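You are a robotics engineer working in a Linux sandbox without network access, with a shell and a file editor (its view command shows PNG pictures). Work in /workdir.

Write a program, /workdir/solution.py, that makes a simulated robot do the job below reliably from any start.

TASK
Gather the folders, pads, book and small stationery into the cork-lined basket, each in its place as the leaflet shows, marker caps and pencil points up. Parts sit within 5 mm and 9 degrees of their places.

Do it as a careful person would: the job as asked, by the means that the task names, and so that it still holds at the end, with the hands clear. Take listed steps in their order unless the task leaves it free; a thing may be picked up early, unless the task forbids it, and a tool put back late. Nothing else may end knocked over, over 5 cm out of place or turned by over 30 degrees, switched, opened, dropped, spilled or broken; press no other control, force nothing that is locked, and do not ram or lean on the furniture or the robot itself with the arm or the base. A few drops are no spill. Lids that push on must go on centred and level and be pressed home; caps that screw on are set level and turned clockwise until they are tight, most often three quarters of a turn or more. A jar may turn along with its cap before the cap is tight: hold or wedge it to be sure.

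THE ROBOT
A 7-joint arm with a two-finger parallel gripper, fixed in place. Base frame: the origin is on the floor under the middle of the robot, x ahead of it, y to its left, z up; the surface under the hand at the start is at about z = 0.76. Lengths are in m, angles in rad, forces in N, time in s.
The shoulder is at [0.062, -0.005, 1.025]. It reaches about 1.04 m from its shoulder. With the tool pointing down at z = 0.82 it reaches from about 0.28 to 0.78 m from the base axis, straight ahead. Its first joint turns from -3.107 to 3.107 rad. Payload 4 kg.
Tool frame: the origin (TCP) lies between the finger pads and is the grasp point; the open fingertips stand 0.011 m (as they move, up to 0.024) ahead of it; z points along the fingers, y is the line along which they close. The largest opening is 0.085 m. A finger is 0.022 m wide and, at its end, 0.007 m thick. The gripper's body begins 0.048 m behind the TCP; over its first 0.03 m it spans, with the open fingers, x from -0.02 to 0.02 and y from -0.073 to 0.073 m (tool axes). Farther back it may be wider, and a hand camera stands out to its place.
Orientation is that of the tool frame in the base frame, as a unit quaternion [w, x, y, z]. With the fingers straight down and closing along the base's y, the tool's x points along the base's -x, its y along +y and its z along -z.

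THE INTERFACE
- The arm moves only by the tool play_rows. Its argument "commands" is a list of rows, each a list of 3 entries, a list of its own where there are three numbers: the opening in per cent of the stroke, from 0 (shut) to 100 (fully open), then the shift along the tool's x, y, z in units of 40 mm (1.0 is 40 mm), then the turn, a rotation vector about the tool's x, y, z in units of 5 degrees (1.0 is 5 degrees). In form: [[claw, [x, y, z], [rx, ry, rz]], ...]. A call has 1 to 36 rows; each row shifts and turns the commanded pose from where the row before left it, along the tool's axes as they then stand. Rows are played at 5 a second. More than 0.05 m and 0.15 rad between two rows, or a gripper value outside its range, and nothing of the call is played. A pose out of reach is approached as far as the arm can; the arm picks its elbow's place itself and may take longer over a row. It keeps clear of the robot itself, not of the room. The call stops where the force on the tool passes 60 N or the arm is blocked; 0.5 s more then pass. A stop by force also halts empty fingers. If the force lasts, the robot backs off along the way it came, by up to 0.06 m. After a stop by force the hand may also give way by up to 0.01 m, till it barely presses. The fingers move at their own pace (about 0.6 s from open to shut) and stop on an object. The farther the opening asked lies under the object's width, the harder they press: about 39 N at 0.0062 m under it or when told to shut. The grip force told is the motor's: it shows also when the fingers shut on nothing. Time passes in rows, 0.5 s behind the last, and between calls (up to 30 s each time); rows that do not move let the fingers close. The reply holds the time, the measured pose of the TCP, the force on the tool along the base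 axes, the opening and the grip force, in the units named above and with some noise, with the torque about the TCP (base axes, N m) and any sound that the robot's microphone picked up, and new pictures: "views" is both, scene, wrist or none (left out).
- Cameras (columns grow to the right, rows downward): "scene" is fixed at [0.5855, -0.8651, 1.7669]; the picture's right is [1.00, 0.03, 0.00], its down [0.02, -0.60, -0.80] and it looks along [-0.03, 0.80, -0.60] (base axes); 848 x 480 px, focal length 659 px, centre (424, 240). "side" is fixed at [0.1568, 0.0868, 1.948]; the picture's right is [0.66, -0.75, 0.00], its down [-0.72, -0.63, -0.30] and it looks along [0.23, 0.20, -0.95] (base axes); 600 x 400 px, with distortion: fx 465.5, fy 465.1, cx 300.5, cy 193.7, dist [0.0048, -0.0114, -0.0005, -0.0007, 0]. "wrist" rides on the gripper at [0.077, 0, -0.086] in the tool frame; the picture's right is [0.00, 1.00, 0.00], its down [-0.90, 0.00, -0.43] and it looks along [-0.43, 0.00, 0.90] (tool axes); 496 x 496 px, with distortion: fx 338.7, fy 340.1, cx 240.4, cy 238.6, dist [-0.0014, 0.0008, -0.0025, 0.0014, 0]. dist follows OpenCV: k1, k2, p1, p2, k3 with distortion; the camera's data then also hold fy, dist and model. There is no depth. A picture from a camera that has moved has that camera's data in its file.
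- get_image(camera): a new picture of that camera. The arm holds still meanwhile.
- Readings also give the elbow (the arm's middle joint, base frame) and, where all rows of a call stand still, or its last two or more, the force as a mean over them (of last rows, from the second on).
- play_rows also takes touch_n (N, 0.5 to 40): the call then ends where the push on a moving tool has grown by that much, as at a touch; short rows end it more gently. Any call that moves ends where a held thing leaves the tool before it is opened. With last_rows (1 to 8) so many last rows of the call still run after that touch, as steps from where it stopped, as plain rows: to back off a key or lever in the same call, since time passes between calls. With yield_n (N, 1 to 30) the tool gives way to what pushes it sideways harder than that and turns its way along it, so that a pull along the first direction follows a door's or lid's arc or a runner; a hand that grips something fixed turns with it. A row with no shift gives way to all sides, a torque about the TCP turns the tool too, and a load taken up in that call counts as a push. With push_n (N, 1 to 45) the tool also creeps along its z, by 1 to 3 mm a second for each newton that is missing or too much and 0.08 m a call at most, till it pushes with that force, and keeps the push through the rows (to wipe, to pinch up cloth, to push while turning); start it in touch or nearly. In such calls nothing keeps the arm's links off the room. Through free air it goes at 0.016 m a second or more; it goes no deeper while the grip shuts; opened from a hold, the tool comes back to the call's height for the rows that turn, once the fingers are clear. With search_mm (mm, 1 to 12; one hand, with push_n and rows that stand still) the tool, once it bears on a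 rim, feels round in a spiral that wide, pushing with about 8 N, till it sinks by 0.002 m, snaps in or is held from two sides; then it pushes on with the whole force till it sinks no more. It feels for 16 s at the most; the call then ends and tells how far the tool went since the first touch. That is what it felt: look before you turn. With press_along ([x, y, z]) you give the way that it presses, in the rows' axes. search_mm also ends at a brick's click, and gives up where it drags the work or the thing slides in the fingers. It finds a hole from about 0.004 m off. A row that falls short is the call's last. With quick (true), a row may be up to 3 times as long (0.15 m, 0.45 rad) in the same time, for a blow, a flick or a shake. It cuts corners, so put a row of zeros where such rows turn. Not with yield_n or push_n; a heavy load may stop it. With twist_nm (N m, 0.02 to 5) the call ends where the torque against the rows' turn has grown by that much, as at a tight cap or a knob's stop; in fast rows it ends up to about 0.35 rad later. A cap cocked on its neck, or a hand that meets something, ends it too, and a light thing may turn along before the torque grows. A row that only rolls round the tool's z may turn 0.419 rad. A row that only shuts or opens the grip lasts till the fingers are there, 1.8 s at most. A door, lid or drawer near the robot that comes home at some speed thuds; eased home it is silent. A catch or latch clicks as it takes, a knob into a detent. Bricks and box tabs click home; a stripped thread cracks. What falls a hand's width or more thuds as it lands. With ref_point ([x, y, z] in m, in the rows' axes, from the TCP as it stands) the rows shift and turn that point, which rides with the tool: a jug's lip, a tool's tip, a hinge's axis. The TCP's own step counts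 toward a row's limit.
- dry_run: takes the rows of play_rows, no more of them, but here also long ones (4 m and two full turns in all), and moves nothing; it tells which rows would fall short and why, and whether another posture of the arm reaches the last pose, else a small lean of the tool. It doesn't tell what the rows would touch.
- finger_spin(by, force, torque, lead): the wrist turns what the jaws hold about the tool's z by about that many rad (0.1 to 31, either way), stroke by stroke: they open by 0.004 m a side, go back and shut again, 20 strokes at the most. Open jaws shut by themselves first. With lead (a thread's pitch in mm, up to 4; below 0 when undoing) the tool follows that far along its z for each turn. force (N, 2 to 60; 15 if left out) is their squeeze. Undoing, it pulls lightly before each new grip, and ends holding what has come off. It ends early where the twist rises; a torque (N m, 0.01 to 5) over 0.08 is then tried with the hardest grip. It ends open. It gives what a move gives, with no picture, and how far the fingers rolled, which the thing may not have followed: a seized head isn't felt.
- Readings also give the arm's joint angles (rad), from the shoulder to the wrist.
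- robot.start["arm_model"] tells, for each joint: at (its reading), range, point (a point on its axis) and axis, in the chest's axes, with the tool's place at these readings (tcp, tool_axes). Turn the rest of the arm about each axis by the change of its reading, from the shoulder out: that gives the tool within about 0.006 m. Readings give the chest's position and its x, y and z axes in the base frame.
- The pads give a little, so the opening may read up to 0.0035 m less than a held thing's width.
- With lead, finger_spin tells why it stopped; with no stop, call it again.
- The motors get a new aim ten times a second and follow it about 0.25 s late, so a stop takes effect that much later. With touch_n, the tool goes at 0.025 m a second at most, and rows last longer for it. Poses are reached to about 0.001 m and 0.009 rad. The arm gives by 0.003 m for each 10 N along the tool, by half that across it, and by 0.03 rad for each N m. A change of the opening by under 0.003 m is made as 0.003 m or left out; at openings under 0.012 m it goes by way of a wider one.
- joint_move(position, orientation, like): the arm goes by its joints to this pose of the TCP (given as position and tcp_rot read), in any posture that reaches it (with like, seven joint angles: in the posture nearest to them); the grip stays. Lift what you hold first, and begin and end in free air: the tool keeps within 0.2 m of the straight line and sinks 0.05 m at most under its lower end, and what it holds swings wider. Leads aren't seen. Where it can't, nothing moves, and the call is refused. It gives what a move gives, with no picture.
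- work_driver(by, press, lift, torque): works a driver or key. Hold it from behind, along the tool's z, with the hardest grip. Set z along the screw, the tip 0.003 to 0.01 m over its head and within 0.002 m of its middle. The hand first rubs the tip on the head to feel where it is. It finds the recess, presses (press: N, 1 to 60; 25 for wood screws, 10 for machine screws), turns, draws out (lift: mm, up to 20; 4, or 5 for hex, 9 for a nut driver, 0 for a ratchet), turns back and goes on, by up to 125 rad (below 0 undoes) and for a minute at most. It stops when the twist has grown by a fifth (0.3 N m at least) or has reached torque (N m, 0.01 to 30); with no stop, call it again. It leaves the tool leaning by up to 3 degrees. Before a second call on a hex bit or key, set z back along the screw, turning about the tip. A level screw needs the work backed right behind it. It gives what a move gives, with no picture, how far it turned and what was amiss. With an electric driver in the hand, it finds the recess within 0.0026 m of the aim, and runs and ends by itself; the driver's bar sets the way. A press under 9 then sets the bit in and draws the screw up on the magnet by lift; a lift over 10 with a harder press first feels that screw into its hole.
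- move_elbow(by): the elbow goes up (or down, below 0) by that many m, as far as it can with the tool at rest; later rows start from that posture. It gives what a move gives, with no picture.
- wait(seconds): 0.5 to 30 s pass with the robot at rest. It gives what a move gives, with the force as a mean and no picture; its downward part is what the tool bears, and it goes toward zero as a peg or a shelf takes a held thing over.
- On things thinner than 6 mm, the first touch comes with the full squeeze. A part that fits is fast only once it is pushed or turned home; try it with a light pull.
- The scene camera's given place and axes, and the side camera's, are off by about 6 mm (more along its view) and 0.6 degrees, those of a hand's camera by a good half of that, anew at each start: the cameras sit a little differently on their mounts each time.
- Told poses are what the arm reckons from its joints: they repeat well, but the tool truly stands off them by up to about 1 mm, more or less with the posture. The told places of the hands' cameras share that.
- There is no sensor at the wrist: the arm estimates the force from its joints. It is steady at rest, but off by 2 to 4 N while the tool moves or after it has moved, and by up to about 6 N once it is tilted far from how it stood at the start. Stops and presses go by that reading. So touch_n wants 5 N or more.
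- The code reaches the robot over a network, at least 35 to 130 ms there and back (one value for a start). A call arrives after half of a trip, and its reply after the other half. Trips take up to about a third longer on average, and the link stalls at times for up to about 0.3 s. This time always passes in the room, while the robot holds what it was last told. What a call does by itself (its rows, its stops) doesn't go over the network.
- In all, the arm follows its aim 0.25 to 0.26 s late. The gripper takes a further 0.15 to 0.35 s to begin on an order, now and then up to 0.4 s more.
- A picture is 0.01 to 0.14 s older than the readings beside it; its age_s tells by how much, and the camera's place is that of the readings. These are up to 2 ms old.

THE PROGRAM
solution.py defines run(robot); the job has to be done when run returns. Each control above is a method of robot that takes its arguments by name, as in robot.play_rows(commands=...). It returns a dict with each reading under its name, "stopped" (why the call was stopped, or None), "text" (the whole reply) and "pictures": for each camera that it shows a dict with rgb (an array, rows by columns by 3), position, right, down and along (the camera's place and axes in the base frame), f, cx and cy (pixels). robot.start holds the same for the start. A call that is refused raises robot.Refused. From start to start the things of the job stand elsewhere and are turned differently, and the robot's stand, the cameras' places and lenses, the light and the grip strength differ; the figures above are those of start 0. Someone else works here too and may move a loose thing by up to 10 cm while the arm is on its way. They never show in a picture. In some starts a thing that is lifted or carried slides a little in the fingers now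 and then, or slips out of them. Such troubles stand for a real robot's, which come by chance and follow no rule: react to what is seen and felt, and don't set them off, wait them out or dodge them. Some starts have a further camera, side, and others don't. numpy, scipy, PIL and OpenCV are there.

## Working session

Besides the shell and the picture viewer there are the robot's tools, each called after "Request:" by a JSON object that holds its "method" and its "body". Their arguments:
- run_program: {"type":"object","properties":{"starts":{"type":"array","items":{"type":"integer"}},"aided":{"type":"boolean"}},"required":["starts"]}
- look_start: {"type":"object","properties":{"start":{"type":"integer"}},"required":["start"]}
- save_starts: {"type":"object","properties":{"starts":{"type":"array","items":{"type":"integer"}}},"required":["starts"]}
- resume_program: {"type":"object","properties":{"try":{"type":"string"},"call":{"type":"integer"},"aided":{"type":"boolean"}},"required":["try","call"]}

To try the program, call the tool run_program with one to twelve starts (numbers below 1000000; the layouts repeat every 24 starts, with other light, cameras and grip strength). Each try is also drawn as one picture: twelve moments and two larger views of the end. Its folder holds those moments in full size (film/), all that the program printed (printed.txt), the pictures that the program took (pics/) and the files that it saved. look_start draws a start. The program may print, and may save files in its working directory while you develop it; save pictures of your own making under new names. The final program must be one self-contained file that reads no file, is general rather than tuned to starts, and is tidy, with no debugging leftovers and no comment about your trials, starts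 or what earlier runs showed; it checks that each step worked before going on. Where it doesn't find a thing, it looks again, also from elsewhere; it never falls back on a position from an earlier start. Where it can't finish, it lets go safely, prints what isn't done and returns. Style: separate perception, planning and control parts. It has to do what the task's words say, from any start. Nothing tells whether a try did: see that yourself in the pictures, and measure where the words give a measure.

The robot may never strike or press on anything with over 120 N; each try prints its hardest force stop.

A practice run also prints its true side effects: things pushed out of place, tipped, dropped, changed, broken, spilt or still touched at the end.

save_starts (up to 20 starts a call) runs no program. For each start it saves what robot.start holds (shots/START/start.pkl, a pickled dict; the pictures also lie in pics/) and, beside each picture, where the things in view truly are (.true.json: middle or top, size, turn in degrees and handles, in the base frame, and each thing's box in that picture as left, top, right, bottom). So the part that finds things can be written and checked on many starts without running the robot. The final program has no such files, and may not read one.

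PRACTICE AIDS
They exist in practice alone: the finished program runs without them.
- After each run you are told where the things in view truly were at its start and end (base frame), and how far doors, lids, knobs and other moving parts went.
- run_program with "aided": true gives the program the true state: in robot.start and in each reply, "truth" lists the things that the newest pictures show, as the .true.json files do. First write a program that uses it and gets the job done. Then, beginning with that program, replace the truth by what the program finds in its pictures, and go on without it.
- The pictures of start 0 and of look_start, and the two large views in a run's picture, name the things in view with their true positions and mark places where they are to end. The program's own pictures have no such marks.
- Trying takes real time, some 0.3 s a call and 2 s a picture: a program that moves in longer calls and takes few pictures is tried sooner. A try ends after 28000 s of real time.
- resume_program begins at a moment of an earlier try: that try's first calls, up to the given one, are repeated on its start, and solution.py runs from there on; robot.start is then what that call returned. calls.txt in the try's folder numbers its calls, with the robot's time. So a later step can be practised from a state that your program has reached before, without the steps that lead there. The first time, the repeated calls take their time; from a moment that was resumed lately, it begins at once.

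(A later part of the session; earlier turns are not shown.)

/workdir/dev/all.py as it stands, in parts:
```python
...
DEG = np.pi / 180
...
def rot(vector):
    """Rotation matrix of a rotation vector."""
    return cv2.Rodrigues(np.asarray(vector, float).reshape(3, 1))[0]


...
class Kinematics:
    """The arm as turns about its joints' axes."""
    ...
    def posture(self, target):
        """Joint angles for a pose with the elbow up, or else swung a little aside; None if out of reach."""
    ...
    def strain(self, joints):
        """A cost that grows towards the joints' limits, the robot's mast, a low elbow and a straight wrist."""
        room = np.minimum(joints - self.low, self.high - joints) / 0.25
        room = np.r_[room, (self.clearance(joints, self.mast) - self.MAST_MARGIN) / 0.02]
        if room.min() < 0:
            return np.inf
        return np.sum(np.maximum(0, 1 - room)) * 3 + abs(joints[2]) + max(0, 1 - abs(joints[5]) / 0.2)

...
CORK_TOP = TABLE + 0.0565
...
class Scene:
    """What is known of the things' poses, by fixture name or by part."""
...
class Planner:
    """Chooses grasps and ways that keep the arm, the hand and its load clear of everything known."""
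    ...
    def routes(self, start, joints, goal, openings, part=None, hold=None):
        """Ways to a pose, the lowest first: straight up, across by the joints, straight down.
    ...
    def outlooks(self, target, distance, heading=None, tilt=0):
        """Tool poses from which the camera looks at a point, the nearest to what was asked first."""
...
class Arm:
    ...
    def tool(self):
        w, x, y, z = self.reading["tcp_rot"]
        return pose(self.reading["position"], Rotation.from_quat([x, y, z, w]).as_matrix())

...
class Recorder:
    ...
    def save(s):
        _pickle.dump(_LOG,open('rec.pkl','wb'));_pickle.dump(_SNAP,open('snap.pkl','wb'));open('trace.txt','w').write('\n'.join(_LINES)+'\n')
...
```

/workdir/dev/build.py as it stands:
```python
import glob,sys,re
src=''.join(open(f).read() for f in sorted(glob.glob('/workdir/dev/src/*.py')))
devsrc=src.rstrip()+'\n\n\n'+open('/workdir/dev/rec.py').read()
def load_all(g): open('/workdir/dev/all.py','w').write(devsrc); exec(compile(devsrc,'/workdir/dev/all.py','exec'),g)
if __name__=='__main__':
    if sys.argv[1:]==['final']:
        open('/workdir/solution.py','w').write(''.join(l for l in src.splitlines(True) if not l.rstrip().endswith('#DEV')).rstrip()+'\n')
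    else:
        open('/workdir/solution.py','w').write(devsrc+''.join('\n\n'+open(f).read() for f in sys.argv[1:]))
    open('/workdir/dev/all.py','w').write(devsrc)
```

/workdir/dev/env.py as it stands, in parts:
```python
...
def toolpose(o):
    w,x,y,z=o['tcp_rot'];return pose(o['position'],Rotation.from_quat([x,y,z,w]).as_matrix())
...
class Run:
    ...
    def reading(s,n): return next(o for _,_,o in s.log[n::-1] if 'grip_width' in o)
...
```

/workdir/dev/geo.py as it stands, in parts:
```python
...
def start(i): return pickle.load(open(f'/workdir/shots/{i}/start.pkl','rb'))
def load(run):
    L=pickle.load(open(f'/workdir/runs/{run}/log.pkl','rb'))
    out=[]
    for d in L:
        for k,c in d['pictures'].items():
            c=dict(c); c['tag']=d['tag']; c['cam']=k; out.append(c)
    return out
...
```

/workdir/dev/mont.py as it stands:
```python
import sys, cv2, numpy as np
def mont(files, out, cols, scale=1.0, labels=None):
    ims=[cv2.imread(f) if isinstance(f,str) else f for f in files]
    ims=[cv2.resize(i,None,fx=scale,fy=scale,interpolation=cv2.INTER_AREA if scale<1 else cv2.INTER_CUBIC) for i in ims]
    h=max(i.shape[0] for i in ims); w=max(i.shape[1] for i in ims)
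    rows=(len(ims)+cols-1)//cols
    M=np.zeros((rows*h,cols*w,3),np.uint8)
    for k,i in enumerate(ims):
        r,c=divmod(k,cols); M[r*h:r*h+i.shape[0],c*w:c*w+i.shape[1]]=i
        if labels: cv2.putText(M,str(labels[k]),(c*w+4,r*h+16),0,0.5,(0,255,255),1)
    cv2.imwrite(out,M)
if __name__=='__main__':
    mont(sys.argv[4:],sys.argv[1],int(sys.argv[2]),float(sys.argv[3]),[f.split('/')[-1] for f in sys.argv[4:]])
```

```bash
cd /workdir; cat dev/src/d2_fits.py dev/src/d3_scene.py
```

```text
@dataclass
class Sighting:
    """Edges of a shape as one view shows them: for each point, the line that it must lie on."""

    view: View
    points: np.ndarray
    lines: np.ndarray
    weights: np.ndarray
    expected: int

    def misses(self, frame, camera=None):
        """How far, in pixels, the points lie off their lines when the shape is at that pose."""
        local = carry(inverse(self.view.frame if camera is None else camera) @ frame, self.points)
        return self.view.focal[0] * np.sum(self.lines * local, axis=1) / local[:, 2]


def visible_outline(view, shape, frame, hiders):
    eye = carry(inverse(frame), view.eye)
    spacing = np.clip(5 * np.linalg.norm(eye - Z * 0.05) / view.focal[0], 2 * MM, 6 * MM)
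    outline = shape.outline(eye, spacing)
    seen = outline.at(frame)
    pixels = view.project(seen.points)
    share = np.linalg.norm(view.project(seen.points + spacing * seen.tangents) - pixels, axis=1) / 3.5
    keep = view.shows(pixels) & (np.diff(np.floor(np.r_[0, np.cumsum(np.minimum(share, 1))] + 0.5)) > 0)
    for box in hiders:
        keep &= ~box.blocks(view.eye, seen.points + 1 * MM * seen.normals)
    return outline.only(keep)


def find_edges(view, shape, frame, reach, hiders=(), leniency=0.0):
    """Searches across the shape's outline, up to so many pixels, for where the picture has its edges.

    The leniency is what an edge counts that has not the expected colour inside.
    """
    outline = visible_outline(view, shape, frame, hiders)
    if len(outline.points) < 3:
        return Sighting(view, np.zeros((0, 3)), np.zeros((0, 3)), np.zeros(0), 0)
    seen = outline.at(frame)
    pixels = view.project(seen.points)
    along = unit(view.project(seen.points + 1e-4 * seen.tangents) - pixels)
    across = np.c_[along[:, 1], -along[:, 0]]
    across *= np.sign(np.sum((view.project(seen.points + 1e-4 * seen.normals) - pixels) * across, axis=1))[:, None]

    steps = np.arange(-np.ceil(reach) - 3, np.ceil(reach) + 3.01, 0.5)
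    track = pixels[:, None] + across[:, None] * steps[:, None]
    profile = np.mean([view.sample(view.rgb, track + k * along[:, None], cv2.INTER_CUBIC) for k in (-1, 0, 1)], axis=0)
    fall = profile[:, 4:-6] - profile[:, 6:-4]
    change = np.linalg.norm(fall, axis=2)
    fitting = np.ones((len(pixels), len(steps) - 12))
    for colour in set(outline.colours):
        rows = outline.colours == colour
        if colour == RELIEF:
            change[rows] = np.maximum(fall[rows].sum(2), 0) / np.sqrt(3)
        else:
            like = view.sample(view.likeness(colour), track[rows])
            inside = np.maximum(np.maximum(like[:, 1:-11], like[:, 3:-9]), like[:, 5:-7])
            fitting[rows] = np.maximum(inside, leniency) * (1 - 0.7 * np.minimum(like[:, 9:-3], like[:, 11:-1]))
    before, here, after = change[:, :-2], change[:, 1:-1], change[:, 2:]
    offsets = steps[6:-6] + 0.25 * (before - after) / np.minimum(before - 2 * here + after, -1e-6)
    clear = view.sample(view.free, track[:, 6:-6], cv2.INTER_NEAREST) > 0
    merit = ((here >= before) & (here > after) & (here > 5) & clear) * fitting * here / (here + 10)
    best = np.arange(len(pixels)), np.argmax(merit * np.exp(-0.4 * (steps[6:-6] / reach) ** 2), axis=1)
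    good = merit[best] > 0.1
    if not good.any():
        return Sighting(view, np.zeros((0, 3)), np.zeros((0, 3)), np.zeros(0), len(good))
    found = (pixels + across * offsets[best][:, None])[good]
    lines = np.cross(view.rays(found), view.rays(found + along[good]))
    lines /= np.linalg.norm(lines[:, :2], axis=1, keepdims=True)
    return Sighting(view, outline.points[good], lines, np.minimum(2 * merit[best][good], 1), len(good))


@dataclass
class Fit:
    frame: np.ndarray
    support: float  # the share of the outline in sight that lies on edges of the picture
    count: int  # how many points of the outline were in sight

    def holds(self, support=0.55, count=15):
        return self.support >= support and self.count >= count


def solve_robustly(misses, weights, freedom, tolerance, step):
    """Gauss-Newton on pixel misses, against a prior of zero with the given spreads."""
    freedom = np.asarray(freedom, float)
    weights = weights * min(1, 60 / max(weights.sum(), 1)) / 0.5**2
    for round_ in range(6):
        now = misses(step)
        slopes = np.array([misses(step + 1e-6 * axis) - now for axis in np.eye(len(step))]).T / 1e-6
        trust = weights / (1 + (now / (tolerance * max(1, 3 - round_))) ** 2) ** 2
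        normal = slopes.T @ (slopes * trust[:, None]) + np.diag(freedom**-2)
        step = step - np.linalg.solve(normal, slopes.T @ (trust * now) + step / freedom**2)
    return step


def fit_shape(shape, guess, views, freedom, hiders=(), reaches=(8, 4, 2), pivot=np.eye(4), leniency=0.0):
    """Moves a shape from its guessed pose until its outline lies on the edges of the views.

    The freedom gives the spreads of shift and turn along the axes of the pivot, a pose in the shape's frame.
    """
    frame, back = guess, inverse(pivot)
    for reach in reaches:
        sightings = [find_edges(view, shape, frame, reach, hiders, leniency) for view in views]
        offset = back @ inverse(guess) @ frame @ pivot
        start = np.r_[offset[:3, 3], rotvec(offset)]

        def misses(step):
            return np.concatenate([s.misses(guess @ pivot @ twist(step) @ back) for s in sightings])

        weights = np.concatenate([s.weights for s in sightings])
        step = solve_robustly(misses, weights, freedom, max(0.7, reach / 4), start)
        frame = guess @ pivot @ twist(step) @ back
    count = sum(s.expected for s in sightings)
    return Fit(frame, np.sum(weights * np.exp(-0.5 * (misses(step) / 1.0) ** 2)) / max(count, 1), count)


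def scan(views, marks, centre, reach, yaws, step=3 * MM, keep=3):
    """The best upright poses, within reach of a centre, for marks: (colour, weight, points in the thing's frame)."""
    radius = max(np.linalg.norm(points[:, :2], axis=1).max() for _, _, points in marks)
    cells, border = int(reach / step), int(radius / step) + 2
    ticks = np.arange(-cells - border, cells + border + 1) * step
    grid = np.stack(np.meshgrid(centre[0] + ticks, centre[1] + ticks, indexing="ij"), axis=-1)
    layers = {}

    def layer(colour, level):
        if (colour, level) not in layers:
            points = np.dstack([grid, np.full(grid.shape[:2], centre[2] + level * 4 * MM)])
            total, seen = 0, 0
            for view in views:
                pixels = view.project(points)
                free = view.sample(view.free, pixels, cv2.INTER_NEAREST).astype(np.float32)
                total, seen = total + free * view.sample(view.likeness(colour), pixels), seen + free
            layers[colour, level] = total / (seen + 0.3)
        return layers[colour, level]

    size = 2 * cells + 1
    scores = np.zeros((len(yaws), size, size), np.float32)
    for score, yaw in zip(scores, yaws):
        for colour, weight, points in marks:
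            places = np.round(points @ rot(Z * yaw).T / [step, step, 4 * MM]).astype(int) + [border, border, 0]
            part = np.zeros_like(score)
            for i, j, level in places:
                part += layer(colour, level)[i:i + size, j:j + size]
            score += weight / len(points) * part
    best = []
    for _ in range(keep):
        k, i, j = np.unravel_index(np.argmax(scores), scores.shape)
        best.append((float(scores[k, i, j]), upright(*grid[i + border, j + border], centre[2], yaws[k])))
        alike = np.abs(wrap(np.asarray(yaws) - yaws[k])) < 30 * DEG
        scores[alike, max(0, i - 4):i + 5, max(0, j - 4):j + 5] = -np.inf
    return best


# ======================================================================================
# Perception: where the things are
# ======================================================================================

ON_TABLE = (0.01, 0.01, 1e-4, 1e-4, 1e-4, 0.15)
ASKEW = (0.01, 0.01, 0.003, 0.05, 0.05, 0.15)
ALL_ROUND = np.arange(0, 360, 2) * DEG
MOST_LEAN = 6.5 * MM  # at a part's top; its middle is then some 3.5 mm from its place


class Scene:
    """What is known of the things' poses, by fixture name or by part."""

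    def __init__(self):
        self.at = {}
        self.placed = set()
        self.ground = None  # the stretch of table on which the things were found

    def seat(self, part):
        return self.at["basket"] @ part.seat

    def put_in(self, part):
        self.at[part] = self.seat(part)
        self.placed.add(part)

    def lean(self, part, frame):
        """How far the top of a part at this pose is from over its pocket; along a slot does not count."""
        seat = self.seat(part)
        offset = carry(inverse(seat) @ frame, Z * part.size[2])
        return seat[:3, :3] @ (offset * [part.kind != "flat", 1, 0])

    def leans(self, part, frame, strictness=1.0):
        return part.kind in ("flat", "pen") and np.linalg.norm(self.lean(part, frame)) > MOST_LEAN * strictness

    def move(self, thing, frame):
        """Notes a thing's new pose; what stands in it goes along."""
        for part in self.members(thing):
            self.at[part] = frame @ inverse(self.at[thing]) @ self.at[part]
        self.at[thing] = frame

    def members(self, fixture):
        return [part for part in STEPS if (part in self.placed if fixture == "basket" else self.holder(part) == fixture)]

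    def holder(self, part):
        """The rack or the pen rest, if the part is in its place there."""
        if part in self.at and part.holder in self.at:
            home = self.at[part.holder] @ part.home
            if np.linalg.norm(carry(self.at[part], part.middle) - carry(home, part.middle)) < 0.03:
                return part.holder
        return None

    def boxes(self, without=()):
        found = []
        for thing, frame in self.at.items():
            if thing not in without:
                found += [box.at(frame) for box in (FIXTURES[thing] if isinstance(thing, str) else thing.bodies)]
        return found

    def hiders(self, without=()):
        """The boxes that may hide a thing from the camera."""
        return [box for box in self.boxes(without) if box.name != "rail"]


def points_inside(piece):
    corners = piece.corners[np.linspace(0, len(piece.corners) - 1, 12).astype(int)]
    middle = piece.corners.mean(0)
    return np.vstack([middle + share * (corners - middle) for share in (0.3, 0.7)])


def points_round(low, high, height, count=6):
    """Points on a level rectangle."""
    xs, ys = np.linspace(low[0], high[0], count), np.linspace(low[1], high[1], count)
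    return np.array([(x, y, height) for x in xs for y in ys if x in xs[[0, -1]] or y in ys[[0, -1]]])


def colour_marks(part, frame):
    """Marks for a part's colours, and against the same colours before and behind it."""
    marks = []
    for piece in part.shape.pieces:
        inside = points_inside(piece)
        if part in RACKED:  # only their tops can be seen
            inside[:, 2] = np.maximum(inside[:, 2], part.size[2] - (0.03 if piece.colour != "white" else 0))
        inside = carry(frame, inside)
        beside = np.vstack([inside[::2] + Y * 0.016, inside[1::2] - Y * 0.016])
        marks += [(piece.colour, 1, inside), (piece.colour, -0.7, beside)]
    return marks


def best_of(fits):
    return max(fits, key=lambda fit: fit.support * min(1, fit.count / 40), default=Fit(np.eye(4), 0, 0))


def best_fit(shape, guesses, views, freedom, hiders=lambda guess: (), reaches=(8, 4, 2), **options):
    return best_of(fit_shape(shape, guess, views, freedom, hiders(guess), reaches, **options) for guess in guesses)


def search_basket(scene, views, centre, reach, yaws=ALL_ROUND):
    """Finds the basket by the pattern of the pockets in its cork, and by what stands in it."""
    patterns = [Pattern([], [], BASKET.borders)]
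    for kinds in (("flat",), ("pack", "small"), ("pen",)):
        empty = [part for part in STEPS if part.kind in kinds and part not in scene.placed]
        patterns += [pockets(empty)] if empty else []
    marks = []
    for pattern in patterns:
        edges = pattern.outline(None, 0.02)
        marks += [(RELIEF, side, edges.points - side * 4 * MM * edges.normals) for side in (1, -1)]
    for part in scene.placed:
        marks += [(colour, weight / 4, points) for colour, weight, points in colour_marks(part, part.seat)]
    guesses = [frame for _, frame in scan(views, marks, np.r_[centre[:2], CORK_TOP], reach, yaws, keep=6)]

    def contents(guess):
        return [body.at(guess @ part.seat).grown(2 * MM) for part in scene.placed for body in part.bodies]

    return best_fit(BASKET, guesses, views, (0.01, 0.01, 0.0005 if scene.placed else 0.005, 0.002, 0.002, 0.05), contents)


def calibrate(views, basket):
    """The error of the camera's mount, from views of the basket; also gives the basket's pose."""
    step = np.zeros(12)
    for reach in (10, 5, 2, 2):
        for view in views:
            view.adjust(twist(step[:6]), (1, 1, 1))
        sightings = [find_edges(view, BASKET, basket @ twist(step[6:]), reach) for view in views]

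        def misses(trial):
            frame, mount = basket @ twist(trial[6:]), twist(trial[:6])
            return np.concatenate([s.misses(frame, s.view.told @ mount) for s in sightings])

        weights = np.concatenate([s.weights for s in sightings])
        freedom = [0.03] * 3 + [0.06] * 3 + [0.05, 0.05, 0.02, 0.003, 0.003, 0.1]
        step = solve_robustly(misses, weights, freedom, max(0.7, reach / 4), step)
    support = np.sum(np.abs(misses(step)) < 1) / max(1, sum(s.expected for s in sightings))
    return twist(step[:6]), Fit(basket @ twist(step[6:]), support, len(weights))


def colour_gains(views, basket):
    """Factors for red, green and blue that give the cork its usual colour."""
    edges = Pattern(BASKET.rectangles).outline(None, 0.01)
    cork = carry(basket, edges.points - 4 * MM * edges.normals)
    samples = []
    for view in views:
        pixels = view.project(cork)
        samples.append(view.sample(view.raw, pixels[None])[0][view.shows(pixels)])
    return CORK_RGB / np.median(np.vstack(samples), axis=0)


def search_holder(fixture, parts, views, centre, reach, yaws):
    """Finds the rack or the pen rest by the parts that are still in it."""
    marks = [mark for part in parts for mark in colour_marks(part, part.home)]
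    guesses = [frame for _, frame in scan(views, marks, np.r_[centre[:2], TABLE], reach, yaws, keep=4)]

    def members(guess):
        bodies = [body.grown(-0.4 * MM).at(guess @ part.home) for part in parts for body in part.bodies]
        return bodies + [FIXTURES["rack"][0].at(guess)] if fixture == "rack" else []

    return best_fit(Assembly((part.shape, part.home) for part in parts), guesses, views, ON_TABLE, members)


def search_leaflet(views, centre, reach, yaws):
    def border(inset):
        sheet = points_round((-0.21 + inset, inset), (0.21 - inset, 0.3 - inset), 0, 9)
        return carry(LEAFLET_LEAN, sheet[:, [0, 2, 1]])

    marks = [("paper", 1, border(6 * MM)), ("paper", -1, border(-10 * MM))]
    guesses = [frame for _, frame in scan(views, marks, np.r_[centre[:2], TABLE], reach, yaws, step=6 * MM)]
    return best_fit(LEAFLET, guesses, views, (0.02, 0.02, 0.003, 0.02, 1e-4, 0.1), reaches=(14, 8, 4, 3))


def search_part(scene, part, views, centre, reach, rest=np.eye(4), level=TABLE):
    """Finds a part that rests in the given way on a level surface."""
    piece = max(part.shape.pieces, key=lambda p: np.ptp(p.corners, axis=0).prod())
    corners = carry(rest, piece.corners)
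    low, high, top = corners.min(0) - 7 * MM, corners.max(0) + 7 * MM, corners[:, 2].max()
    marks = [(p.colour, 1, carry(rest, points_inside(p))) for p in (part.shape.pieces if part.kind == "pen" else [piece])]
    marks.append((piece.colour, -1, points_round(low, high, top * 0.8)))
    if piece.colour == "orange":  # much like the table, but brighter
        lid, ring = points_round(low / 4, high / 4, top, 3), points_round(low, high, top)
        marks += [(key, sign, points) for key in ("bright orange", RELIEF) for sign, points in ((1, lid), (-1, ring))]
    if rest[2, 2] < 0.9:
        yaws = np.arange(0, 360, 4) * DEG
    else:
        yaws = np.arange(0, 360 / max(part.turns, 2), 10) * DEG if part.turns else [0.0]
    others, bodies = Boxes(scene.boxes(without=[part, "pen rest"])), Boxes(part.bodies)
    places = [frame @ rest for _, frame in scan(views, marks, np.r_[centre[:2], level], reach, yaws, keep=8)]
    guesses = [frame for frame in places if bodies.gap_to(others, frame) > -4 * MM][:4]
    if part.turns == 1 and rest[2, 2] > 0.9:
        guesses += [frame @ turn(Z * np.pi) for frame in guesses]
    freedom = ASKEW if part.kind == "pen" else ON_TABLE
    return best_fit(part.shape, guesses, views, freedom, lambda guess: scene.hiders([part]), pivot=inverse(rest))


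def search_dropped(scene, part, views, centre):
    """Finds a part that may have been moved or may have fallen, standing or lying."""
    lying = [pose(Z * part.size[1] / 2) @ turn(X * side * np.pi / 2) @ pose(-part.middle) for side in (1, -1)]
    rests = {"flat": [], "pen": lying[:1]}.get(part.kind, [np.eye(4)] + lying[:2 if part.turns == 1 else 1])
    levels = [TABLE]
    for fixture, level in (("basket", CORK_TOP), ("pen rest", TABLE + 0.018), ("rack", TABLE + 0.035)):
        if fixture in scene.at and Boxes(FIXTURES[fixture]).distances(carry(inverse(scene.at[fixture]), [centre])).min() < 0.06:
            levels.append(level)
    fits = [search_part(scene, part, views, centre, 0.2, rest, level) for rest in rests for level in levels]
    return best_of(fits)


def track_basket(scene, views):
    """The basket's pose, if the views show it about where it was."""
    hiders = [box.grown(1.5 * MM) for box in scene.hiders(without=["basket"])]
    return fit_shape(BASKET, scene.at["basket"], views, (0.003, 0.003, 1e-5, 1e-5, 1e-5, 0.01), hiders, (6, 3, 2))


def track_part(scene, part, views):
    """A part's pose, if the views show it about where it was; a stapler may turn out to point the other way."""
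    frame, guesses, pivot = scene.at[part], [scene.at[part]], np.eye(4)
    if scene.holder(part) == "rack":
        freedom = (0.0005, 0.001, 0.0003, 2 * DEG, 1e-4, 0.03)
    elif frame[2, 2] < 0.9:
        freedom, pivot = ON_TABLE, pose(part.middle, frame[:3, :3].T)
    else:
        freedom = (0.005, 0.005, 0.0003, 1e-4, 1e-4, 0.1 if part.turns else 1e-4)
        guesses += [frame @ turn(Z * np.pi)] if part.kind == "small" and part.turns == 1 else []
    return best_fit(part.shape, guesses, views, freedom, lambda guess: scene.hiders([part]), (14, 7, 3, 2),
                    pivot=pivot, leniency=0.3)


def track_seated(scene, part, views):
    """The pose of a part in its pocket, where a slender one may lean."""
    pivot, leans = pose(Z * part.depth / 2), [0 * Z]
    freedom = (0.0015, 0.0015, 0.0005, 0.01, 0.01, 0.03 if part.turns else 1e-4)
    if part.kind == "flat":
        leans += [X * lean * DEG for lean in (-4, -2, 2, 4)]
        freedom = (0.0015, 0.0007, 0.0003, 0.03, 0.002, 0.01)
    elif part.kind == "pen":
        leans += [rot(Z * heading * DEG) @ X * 4 * DEG for heading in range(0, 360, 45)]
        freedom = (0.001, 0.001, 0.0003, 0.03, 0.03, 1e-4)
    guesses = [scene.seat(part) @ pivot @ turn(lean) @ inverse(pivot) for lean in leans]
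    hiders = scene.hiders([part])
    fits = [fit_shape(part.shape, guess, views, freedom, hiders, (10, 5, 2), pivot, 0.3) for guess in guesses]
    return best_of(fit for fit in fits if np.linalg.norm(scene.lean(part, fit.frame)) < 0.02)


def shows_seated(part, fit):
    """An empty pocket lends the outline of a small part more support than that of a slender one."""
    return fit.holds(0.6 if part.kind == "small" else 0.42)


def slide_of(part, view, frame):
    """How far a gripped folder or pad that stands square is from this pose, along its width."""
    width, thickness, height = part.size / MM
    shape = part.shape if len(part.shape.pieces) == 1 else Shape(block("paper", width, thickness - 0.3, (0, height)))
    freedom, top = (0.002, 0.0005, 0.0005, 0.003, 0.002, 0.003), pose(Z * part.size[2])
    fits = [fit_shape(shape, frame @ pose(X * shift), [view], freedom, (), (5, 2.5, 1.5), top, 0.3)
            for shift in np.arange(-20, 21, 2) * MM]
    return (inverse(frame) @ max(fits, key=lambda fit: fit.support).frame @ top)[0, 3]


def facing(views, point, count=2):
    """The views that have a point nearest to their middle."""
    return sorted(views, key=lambda view: np.linalg.norm(view.project(point) - view.centre))[:count]
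```

```bash
cd /workdir/dev; cat env.py; python3 - <<'E'
from env import *
from PIL import Image
ims=[np.array(Image.open(f).convert('RGB')) for f in ['../runs/012_start33/pics/007_wrist.png','../runs/012_start35/pics/005_wrist.png','../runs/012_start33/pics/000_wrist.png']]
Image.fromarray(np.hstack(ims)).save('a.png')
E
```

```text
import sys,pickle,json,time; sys.path.insert(0,'/workdir/dev')
import build; build.load_all(globals())
from geo import load,bgr,start
from mont import mont
np.set_printoptions(suppress=True,precision=4,linewidth=170)
def rec(run): return pickle.load(open(f'/workdir/runs/{run}/rec.pkl','rb'))
def campose(c): return pose(c['position'],Rotation.from_matrix(np.array([c['right'],c['down'],c['along']]).T).as_matrix())
def toolpose(o):
    w,x,y,z=o['tcp_rot'];return pose(o['position'],Rotation.from_quat([x,y,z,w]).as_matrix())
def pics(run):
    out=[];last=None
    for n,k,o in rec(run):
        if 'position' in o: last=o
        if n!='start' and 'wrist' in (o.get('pictures') or {}): out.append((o['pictures']['wrist'],last))
    return out
PART={p.name:p for p in STEPS}
def overlay(v,items,k=2,hiders=(),box=None,edges=True):
    im=cv2.resize(np.uint8(255*np.clip(v.rgb[:,:,::-1]/255,0,1)**0.8),None,fx=k,fy=k,interpolation=cv2.INTER_CUBIC)
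    for sh,fr in items:
        o=visible_outline(v,sh,fr,hiders)
        if not len(o.points): continue
        for x,y in v.project(carry(fr,o.points)): cv2.circle(im,(int(round((x+.5)*k-.5)),int(round((y+.5)*k-.5))),1,(255,0,255),-1)
    if box is not None:
        x,y=np.clip(v.project(np.array(box[0])),box[1],496-box[1]).astype(int)*k;r=box[1]*k;im=im[y-r:y+r,x-r:x+r]
    return im
def truth(run):
    t=rec(run)[0][2]['truth']; return t['things'] if isinstance(t,dict) else t
def worst(hand,boxes,tool):
    r=[(Boxes([h]).gap_to(Boxes([b]),tool),h.name,b.name) for b in boxes if Boxes(hand).gap_to(Boxes([b]),tool)<0.03 for h in hand]
    g=min(r) if r else (.03,'','');return '%.1f %s/%s'%(g[0]*1000,g[1],g[2])
def scene_upto(s,name):
    S=pickle.load(open('/workdir/dev/scenes.pkl','rb'));k=Kinematics(start(s));sc=Scene();sc.at={PART.get(n,n):f for n,f in S[s].items()};P=Planner(k,sc);P.surveyed=True
    for p in STEPS:
        if p.name==name: return k,sc,P,p
        sc.at[p]=sc.seat(p);sc.placed.add(p)
import glob,os
def rundir(r): return sorted(glob.glob(f'/workdir/runs/{r}*'))[0] if not os.path.isdir(f'/workdir/runs/{r}') else f'/workdir/runs/{r}'
class Run:
    def __init__(s,r):
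        s.d=rundir(r);s.log=pickle.load(open(s.d+'/rec.pkl','rb'));s.snap=pickle.load(open(s.d+'/snap.pkl','rb'));s.marks=sorted(k for k in s.snap if isinstance(k,int))
    def state(s,n): return s.snap[max([m for m in s.marks if m<n] or s.marks[:1])]
    def part(s,n): return PART.get(s.state(n)['label'][5:])
    def scene(s,n):
        st=s.state(n);sc=Scene();sc.at={PART.get(k,k):v for k,v in st['at'].items()};sc.placed={PART[k] for k in st['placed']};return sc
    def reading(s,n): return next(o for _,_,o in s.log[n::-1] if 'grip_width' in o)
    def picture(s,n,cam='wrist'):
        p=dict(s.log[n][2]['pictures'][cam]);p['rgb']=cv2.imdecode(p['rgb'],1);return p
    def view(s,n):
        st=s.state(n) if s.marks else dict(mount=np.eye(4),gains=(1,1,1));return View(s.picture(n),s.reading(n)['grip_width'],st['mount'],st['gains'])
    def fits(s,n): return {k[1]:v for k,v in s.snap.items() if isinstance(k,tuple) and k[0]==n}
    def shots(s): return [i for i,(n,k,o) in enumerate(s.log) if n=='get_image']
    def planner(s,n):  # ground set below
        P=Planner(Kinematics(s.log[0][2]),s.scene(n));P.scene.ground=Delaunay([f[:2,3] for f in s.snap[s.marks[0]]["at"].values()]);return P
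def things(o):
    t=o.get('truth') or [];return t['things'] if isinstance(t,dict) else t
def nearest(o,point):
    T=things(o)
    return min(T,key=lambda t:np.linalg.norm(np.array(t['centre'])-point)) if T else None
```

View /workdir/dev/a.png

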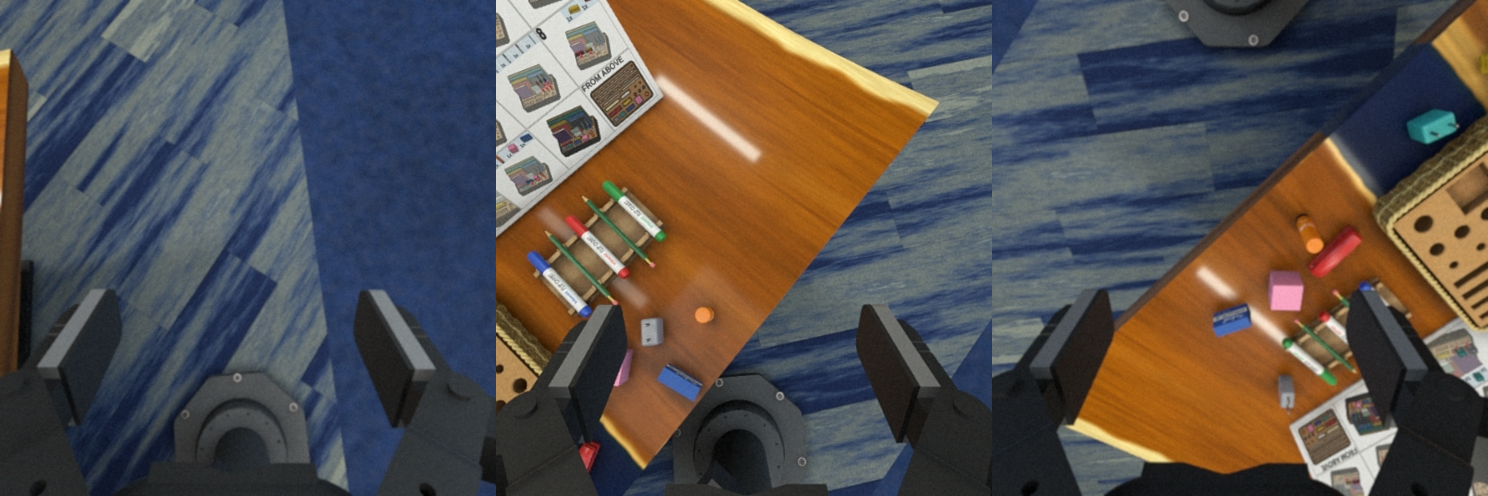

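```bash
cd /workdir/dev; cat > t29.py <<'E'
from env import *
for r in sys.argv[1:]:
    R=Run(r);k=Kinematics(R.log[0][2]);P=Planner(k,Scene());o=R.reading(1);tool=toolpose(o);q=np.array(o['joint angles'])
    print(r,tool[:3,3],q,k.strain(q),k.low,k.high,k.shoulder)
    for az in np.array([20, -20, 55, 0, 40, -50, 85]) * DEG:
        c=rot(Z*az)@X*.55+Z*CORK_TOP
        L=list(itertools.islice(P.outlooks(c,.5),6))
        print(az/DEG,len(L),[any(P.routes(tool,q,t,(.085,.085))) for t in L], k.posture(L[0]) if L else None)
E
python3 t29.py 012_start33 012_start35 012_start34
```

```text
012_start33 [ 0.3764 -0.0072  1.1498] [-1.993 -0.459 -1.264  1.497 -0.447  1.77  -2.473] 1.71952 [-2.9943 -2.1391 -2.9943  0.2    -2.9943 -1.982  -2.9943] [2.9943 2.1391 2.9943 2.4707 2.9943 1.982  2.9943] [0.0551 0.0023 1.025 ]
20.0 6 [False, False, False, False, False, False] [ 0.4072  0.04    0.      1.4037  0.0263  1.2543 -0.0608]
-20.0 6 [False, False, False, False, False, False] [-0.4159  0.0402  0.      1.4036 -0.0302  1.2545  0.0696]
55.0 6 [False, False, False, False, False, False] [ 0.7143  0.1221 -0.45    1.3266  0.1405  1.2688 -0.2019]
0.0 6 [False, False, False, False, False, False] [-0.0044  0.03    0.      1.4143 -0.002   1.253   0.0045]
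40.0 6 [False, False, False, False, False, False] [ 0.4078  0.0888 -0.45    1.3609  0.1078  1.2615 -0.1595]
-50.0 6 [False, False, False, False, False, True] [-1.0088  0.0889  0.      1.3507 -0.0613  1.2618  0.1416]
85.0 6 [False, False, False, False, False, False] [ 0.9594  0.271  -0.9     1.4739  0.3897  1.0877 -0.4233]
012_start35 [ 0.3758 -0.0191  1.15  ] [-2.058 -0.504 -1.222  1.497 -0.483  1.799 -2.386] 2.025519999999999 [-2.9943 -2.1391 -2.9943  0.2    -2.9943 -1.982  -2.9943] [2.9943 2.1391 2.9943 2.4707 2.9943 1.982  2.9943] [0.0552 0.0023 1.025 ]
20.0 6 [False, False, False, False, False, False] [ 0.4088  0.0402  0.      1.4038  0.0268  1.2541 -0.062 ]
-20.0 6 [False, False, False, False, False, False] [-0.4143  0.0397  0.      1.4043 -0.0297  1.2542  0.0685]
55.0 6 [False, False, False, False, False, False] [ 0.7157  0.1227 -0.45    1.3262  0.1412  1.2688 -0.2028]
0.0 6 [False, False, False, False, False, False] [-0.0027  0.0298  0.      1.4147 -0.0015  1.2528  0.0032]
40.0 6 [False, False, False, False, False, False] [ 0.4093  0.0893 -0.45    1.3607  0.1085  1.2614 -0.1606]
-50.0 6 [False, False, False, False, False, True] [-1.0076  0.088   0.      1.3518 -0.061   1.2615  0.1409]
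85.0 6 [False, False, False, False, False, False] [ 0.9606  0.2718 -0.9     1.4733  0.3907  1.0878 -0.424 ]
012_start34 [ 0.4043 -0.1153  1.15  ] [ 0.295  0.126  0.735  1.419 -0.084  1.628 -2.712] 0.735 [-2.9943 -2.1391 -2.9943  0.2    -2.9943 -1.982  -2.9943] [2.9943 2.1391 2.9943 2.4707 2.9943 1.982  2.9943] [ 0.0616 -0.0051  1.0248]
20.0 6 [True, True, True, True, True, True] [ 0.4081  0.0397  0.      1.4038  0.0265  1.2546 -0.061 ]
-20.0 6 [True, True, True, True, True, True] [-0.4151  0.0397  0.      1.4039 -0.03    1.2547  0.0694]
55.0 6 [True, True, True, True, True, True] [ 0.715   0.122  -0.45    1.3265  0.1406  1.2691 -0.2019]
0.0 6 [True, True, True, True, True, True] [-0.0035  0.0295  0.      1.4145 -0.0018  1.2533  0.0043]
40.0 6 [True, True, True, True, True, True] [ 0.4085  0.0886 -0.45    1.3609  0.1078  1.2618 -0.1596]
-50.0 6 [True, True, True, True, True, False] [-1.0081  0.0882  0.      1.3513 -0.0612  1.262   0.1415]
85.0 6 [True, True, True, True, True, True] [ 0.9599  0.2709 -0.9     1.4737  0.3896  1.0879 -0.423 ]
```

Request:
{"method": "save_starts", "body": {"starts": [48,49,50,51,52,53,54,55,56,57,58,59,72,73,74,75,76,77,78,79]}}

```text
shots/48: start.pkl, pics/000_scene.true.json, pics/000_wrist.true.json, pics/000_side.true.json
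shots/49: start.pkl, pics/000_scene.true.json, pics/000_wrist.true.json, pics/000_side.true.json
shots/50: start.pkl, pics/000_scene.true.json, pics/000_wrist.true.json, pics/000_side.true.json
shots/51: start.pkl, pics/000_scene.true.json, pics/000_wrist.true.json, pics/000_side.true.json
shots/52: start.pkl, pics/000_scene.true.json, pics/000_wrist.true.json, pics/000_side.true.json
shots/53: start.pkl, pics/000_scene.true.json, pics/000_wrist.true.json, pics/000_side.true.json
shots/54: start.pkl, pics/000_scene.true.json, pics/000_wrist.true.json, pics/000_side.true.json
shots/55: start.pkl, pics/000_scene.true.json, pics/000_wrist.true.json, pics/000_side.true.json
shots/56: start.pkl, pics/000_scene.true.json, pics/000_wrist.true.json, pics/000_side.true.json
shots/57: start.pkl, pics/000_scene.true.json, pics/000_wrist.true.json, pics/000_side.true.json
shots/58: start.pkl, pics/000_scene.true.json, pics/000_wrist.true.json, pics/000_side.true.json
shots/59: start.pkl, pics/000_scene.true.json, pics/000_wrist.true.json, pics/000_side.true.json
shots/72: start.pkl, pics/000_scene.true.json, pics/000_wrist.true.json, pics/000_side.true.json
shots/73: start.pkl, pics/000_scene.true.json, pics/000_wrist.true.json, pics/000_side.true.json
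shots/74: start.pkl, pics/000_scene.true.json, pics/000_wrist.true.json, pics/000_side.true.json
shots/75: start.pkl, pics/000_scene.true.json, pics/000_wrist.true.json, pics/000_side.true.json
shots/76: start.pkl, pics/000_scene.true.json, pics/000_wrist.true.json, pics/000_side.true.json
shots/77: start.pkl, pics/000_scene.true.json, pics/000_wrist.true.json, pics/000_side.true.json
shots/78: start.pkl, pics/000_scene.true.json, pics/000_wrist.true.json, pics/000_side.true.json
shots/79: start.pkl, pics/000_scene.true.json, pics/000_wrist.true.json, pics/000_side.true.json
```

```bash
cd /workdir/dev; python3 - <<'E'
from env import *
for d in sorted(glob.glob('/workdir/runs/01[12]_start*')):
    o=Run(os.path.basename(d)).log[0][2];print(d[-7:],np.array(o['position']),np.array(o['tcp_rot']),np.array(o['joint angles']))
for d in sorted(glob.glob('/workdir/shots/*/start.pkl'),key=lambda d:int(d.split('/')[-2])):
    o=pickle.load(open(d,'rb'));n=int(d.split('/')[-2])
    if n>11: print(n,np.array(o['position']),np.array(o['tcp_rot']),np.array(o['joint angles']))
E
```

```text
_start0 [0.3722 0.24   1.069 ] [0. 0. 1. 0.] [ 0.38   0.223 -0.346  1.545  0.077  1.386  2.409]
_start1 [ 0.4147 -0.1984  1.0814] [0. 0. 1. 0.] [-0.037  0.246  0.627  1.499 -0.145  1.442 -2.475]
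start10 [0.3563 0.2766 1.092 ] [-0.002  0.001  1.     0.   ] [ 0.639  0.23  -0.14   1.45   0.03   1.466  2.361]
start11 [ 0.4776 -0.2577  1.0501] [-0.001  0.001  1.     0.   ] [-0.197  0.475  0.599  1.288 -0.262  1.457 -2.368]
_start2 [0.4229 0.1808 1.0997] [0. 0. 1. 0.] [-0.079  0.298 -0.745  1.415  0.201  1.506  2.485]
_start3 [0.1084 0.3607 1.0998] [ 0.    -0.001  1.     0.   ] [ 1.428  0.122 -0.009  1.553  0.002  1.464  1.707]
_start4 [0.4673 0.2568 1.0542] [0.    0.001 1.    0.   ] [ 0.354  0.44  -0.335  1.292  0.141  1.431  2.463]
_start5 [ 0.4225 -0.1561  1.1211] [0.    0.001 1.    0.   ] [-0.017  0.197  0.501  1.415 -0.094  1.552 -2.632]
_start6 [0.2943 0.3531 1.0927] [0. 0. 1. 0.] [ 1.016  0.265  0.049  1.396 -0.014  1.48   2.173]
_start7 [ 0.4358 -0.1479  1.0711] [ 0.     0.     1.    -0.001] [ 0.169  0.253  0.719  1.538 -0.168  1.412 -2.581]
_start8 [0.1728 0.3343 1.1106] [0. 0. 1. 0.] [1.243 0.094 0.002 1.552 0.    1.496 1.901]
_start9 [0.4238 0.1783 1.1236] [0. 0. 1. 0.] [-0.073  0.291 -0.738  1.342  0.195  1.58   2.499]
start24 [0.212  0.3104 1.1263] [ 0.    -0.002  1.     0.   ] [ 1.098  0.077 -0.016  1.522  0.002  1.545  2.032]
start25 [ 0.4564 -0.0581  1.0654] [ 0.    -0.002  1.     0.   ] [ 0.808  0.578  1.602  1.574 -0.578  1.585 -2.347]
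start26 [0.2674 0.2648 1.1353] [ 0.001 -0.001  1.     0.002] [ 0.894  0.049 -0.009  1.522  0.     1.566  2.241]
start27 [0.4562 0.0602 1.0893] [0.001 0.001 1.    0.001] [-0.628  0.417 -1.171  1.454  0.382  1.52   2.611]
start28 [ 0.4064 -0.2146  1.0828] [0. 0. 1. 0.] [-0.126  0.244  0.567  1.491 -0.131  1.447 -2.445]
start29 [0.3641 0.0958 1.1472] [0. 0. 1. 0.] [ 2.059 -0.339  1.326  1.552  0.33   1.67   2.428]
start30 [0.3718 0.2942 1.0819] [-0.002  0.002  1.     0.001] [ 0.644  0.29  -0.148  1.403  0.04   1.454  2.347]
start31 [0.4575 0.2937 1.0587] [0.001 0.    1.    0.001] [ 0.515  0.457 -0.199  1.234  0.087  1.457  2.436]
start32 [0.1987 0.4148 1.0695] [0.    0.003 1.    0.   ] [ 1.229  0.305 -0.024  1.415  0.007  1.419  1.885]
start33 [ 0.3764 -0.0069  1.139 ] [ 0.001 -0.001  1.     0.   ] [-1.988 -0.466 -1.267  1.532 -0.45   1.74  -2.466]
start34 [ 0.4044 -0.1151  1.1057] [0.    0.001 1.    0.   ] [ 0.302  0.127  0.733  1.559 -0.086  1.489 -2.709]
start35 [ 0.3759 -0.0194  1.1273] [ 0.     0.002  1.    -0.001] [-2.049 -0.52  -1.229  1.569 -0.494  1.738 -2.368]
48 [0.4579 0.042  1.0495] [0. 0. 1. 0.] [-0.702  0.476 -1.229  1.56   0.452  1.426  2.583]
49 [0.4597 0.0247 1.0535] [0.001 0.001 1.    0.   ] [-0.747  0.475 -1.236  1.552  0.452  1.436  2.625]
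50 [0.1514 0.4229 1.0605] [0. 0. 1. 0.] [ 1.314  0.3   -0.058  1.454  0.017  1.389  1.772]
51 [0.4425 0.102  1.1341] [0.001 0.    1.    0.   ] [-0.552  0.445 -1.312  1.332  0.433  1.676  2.456]
52 [ 0.4552 -0.0658  1.1108] [ 0.    -0.001  1.     0.   ] [ 0.325  0.225  0.644  1.431 -0.134  1.529 -2.827]
53 [ 0.3827 -0.2549  1.1452] [0. 0. 1. 0.] [-0.391  0.236  0.382  1.283 -0.087  1.641 -2.382]
54 [ 0.4566 -0.0515  1.1143] [0. 0. 1. 0.] [ 0.812  0.553  1.642  1.436 -0.559  1.723 -2.395]
55 [ 0.3297 -0.3196  1.0457] [-0.001  0.001  1.     0.001] [-0.852  0.272  0.028  1.539 -0.007  1.333 -2.262]
56 [0.4656 0.1421 1.077 ] [ 0.    -0.001  1.     0.   ] [-0.202  0.386 -0.805  1.4    0.276  1.47   2.55 ]
57 [0.3653 0.3147 1.0765] [0. 0. 1. 0.] [ 0.805  0.305  0.012  1.395 -0.003  1.442  2.347]
58 [ 0.3574 -0.2891  1.0883] [0. 0. 1. 0.] [-0.717  0.244  0.075  1.44  -0.017  1.459 -2.349]
59 [ 0.4259 -0.1792  1.0705] [ 0.001  0.     1.    -0.001] [ 0.108  0.267  0.752  1.531 -0.183  1.414 -2.487]
72 [0.3272 0.3231 1.0473] [0. 0. 1. 0.] [0.878 0.272 0.002 1.532 0.    1.335 2.265]
73 [ 0.4551 -0.0665  1.0621] [ 0.     0.     1.    -0.001] [ 0.787  0.576  1.592  1.581 -0.574  1.573 -2.334]
74 [0.4253 0.1742 1.047 ] [ 0.    -0.001  1.     0.   ] [-0.098  0.321 -0.737  1.56   0.22   1.346  2.48 ]
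75 [0.16   0.3406 1.1267] [-0.001  0.001  1.     0.001] [ 1.281  0.096  0.002  1.499 -0.002  1.545  1.861]
76 [ 0.424  -0.3399  1.0658] [ 0.     0.     1.    -0.001] [-0.524  0.463  0.389  1.216 -0.169  1.494 -2.251]
77 [ 0.4651 -0.0073  1.0637] [0.    0.    1.    0.001] [-0.86   0.63  -1.489  1.506  0.627  1.573  2.536]
78 [0.2958 0.2321 1.1287] [0. 0. 1. 0.] [ 0.752  0.04  -0.021  1.553  0.     1.548  2.368]
79 [0.3574 0.2891 1.0419] [0.    0.001 1.    0.   ] [ 0.667  0.272 -0.134  1.555  0.037  1.316  2.335]
```

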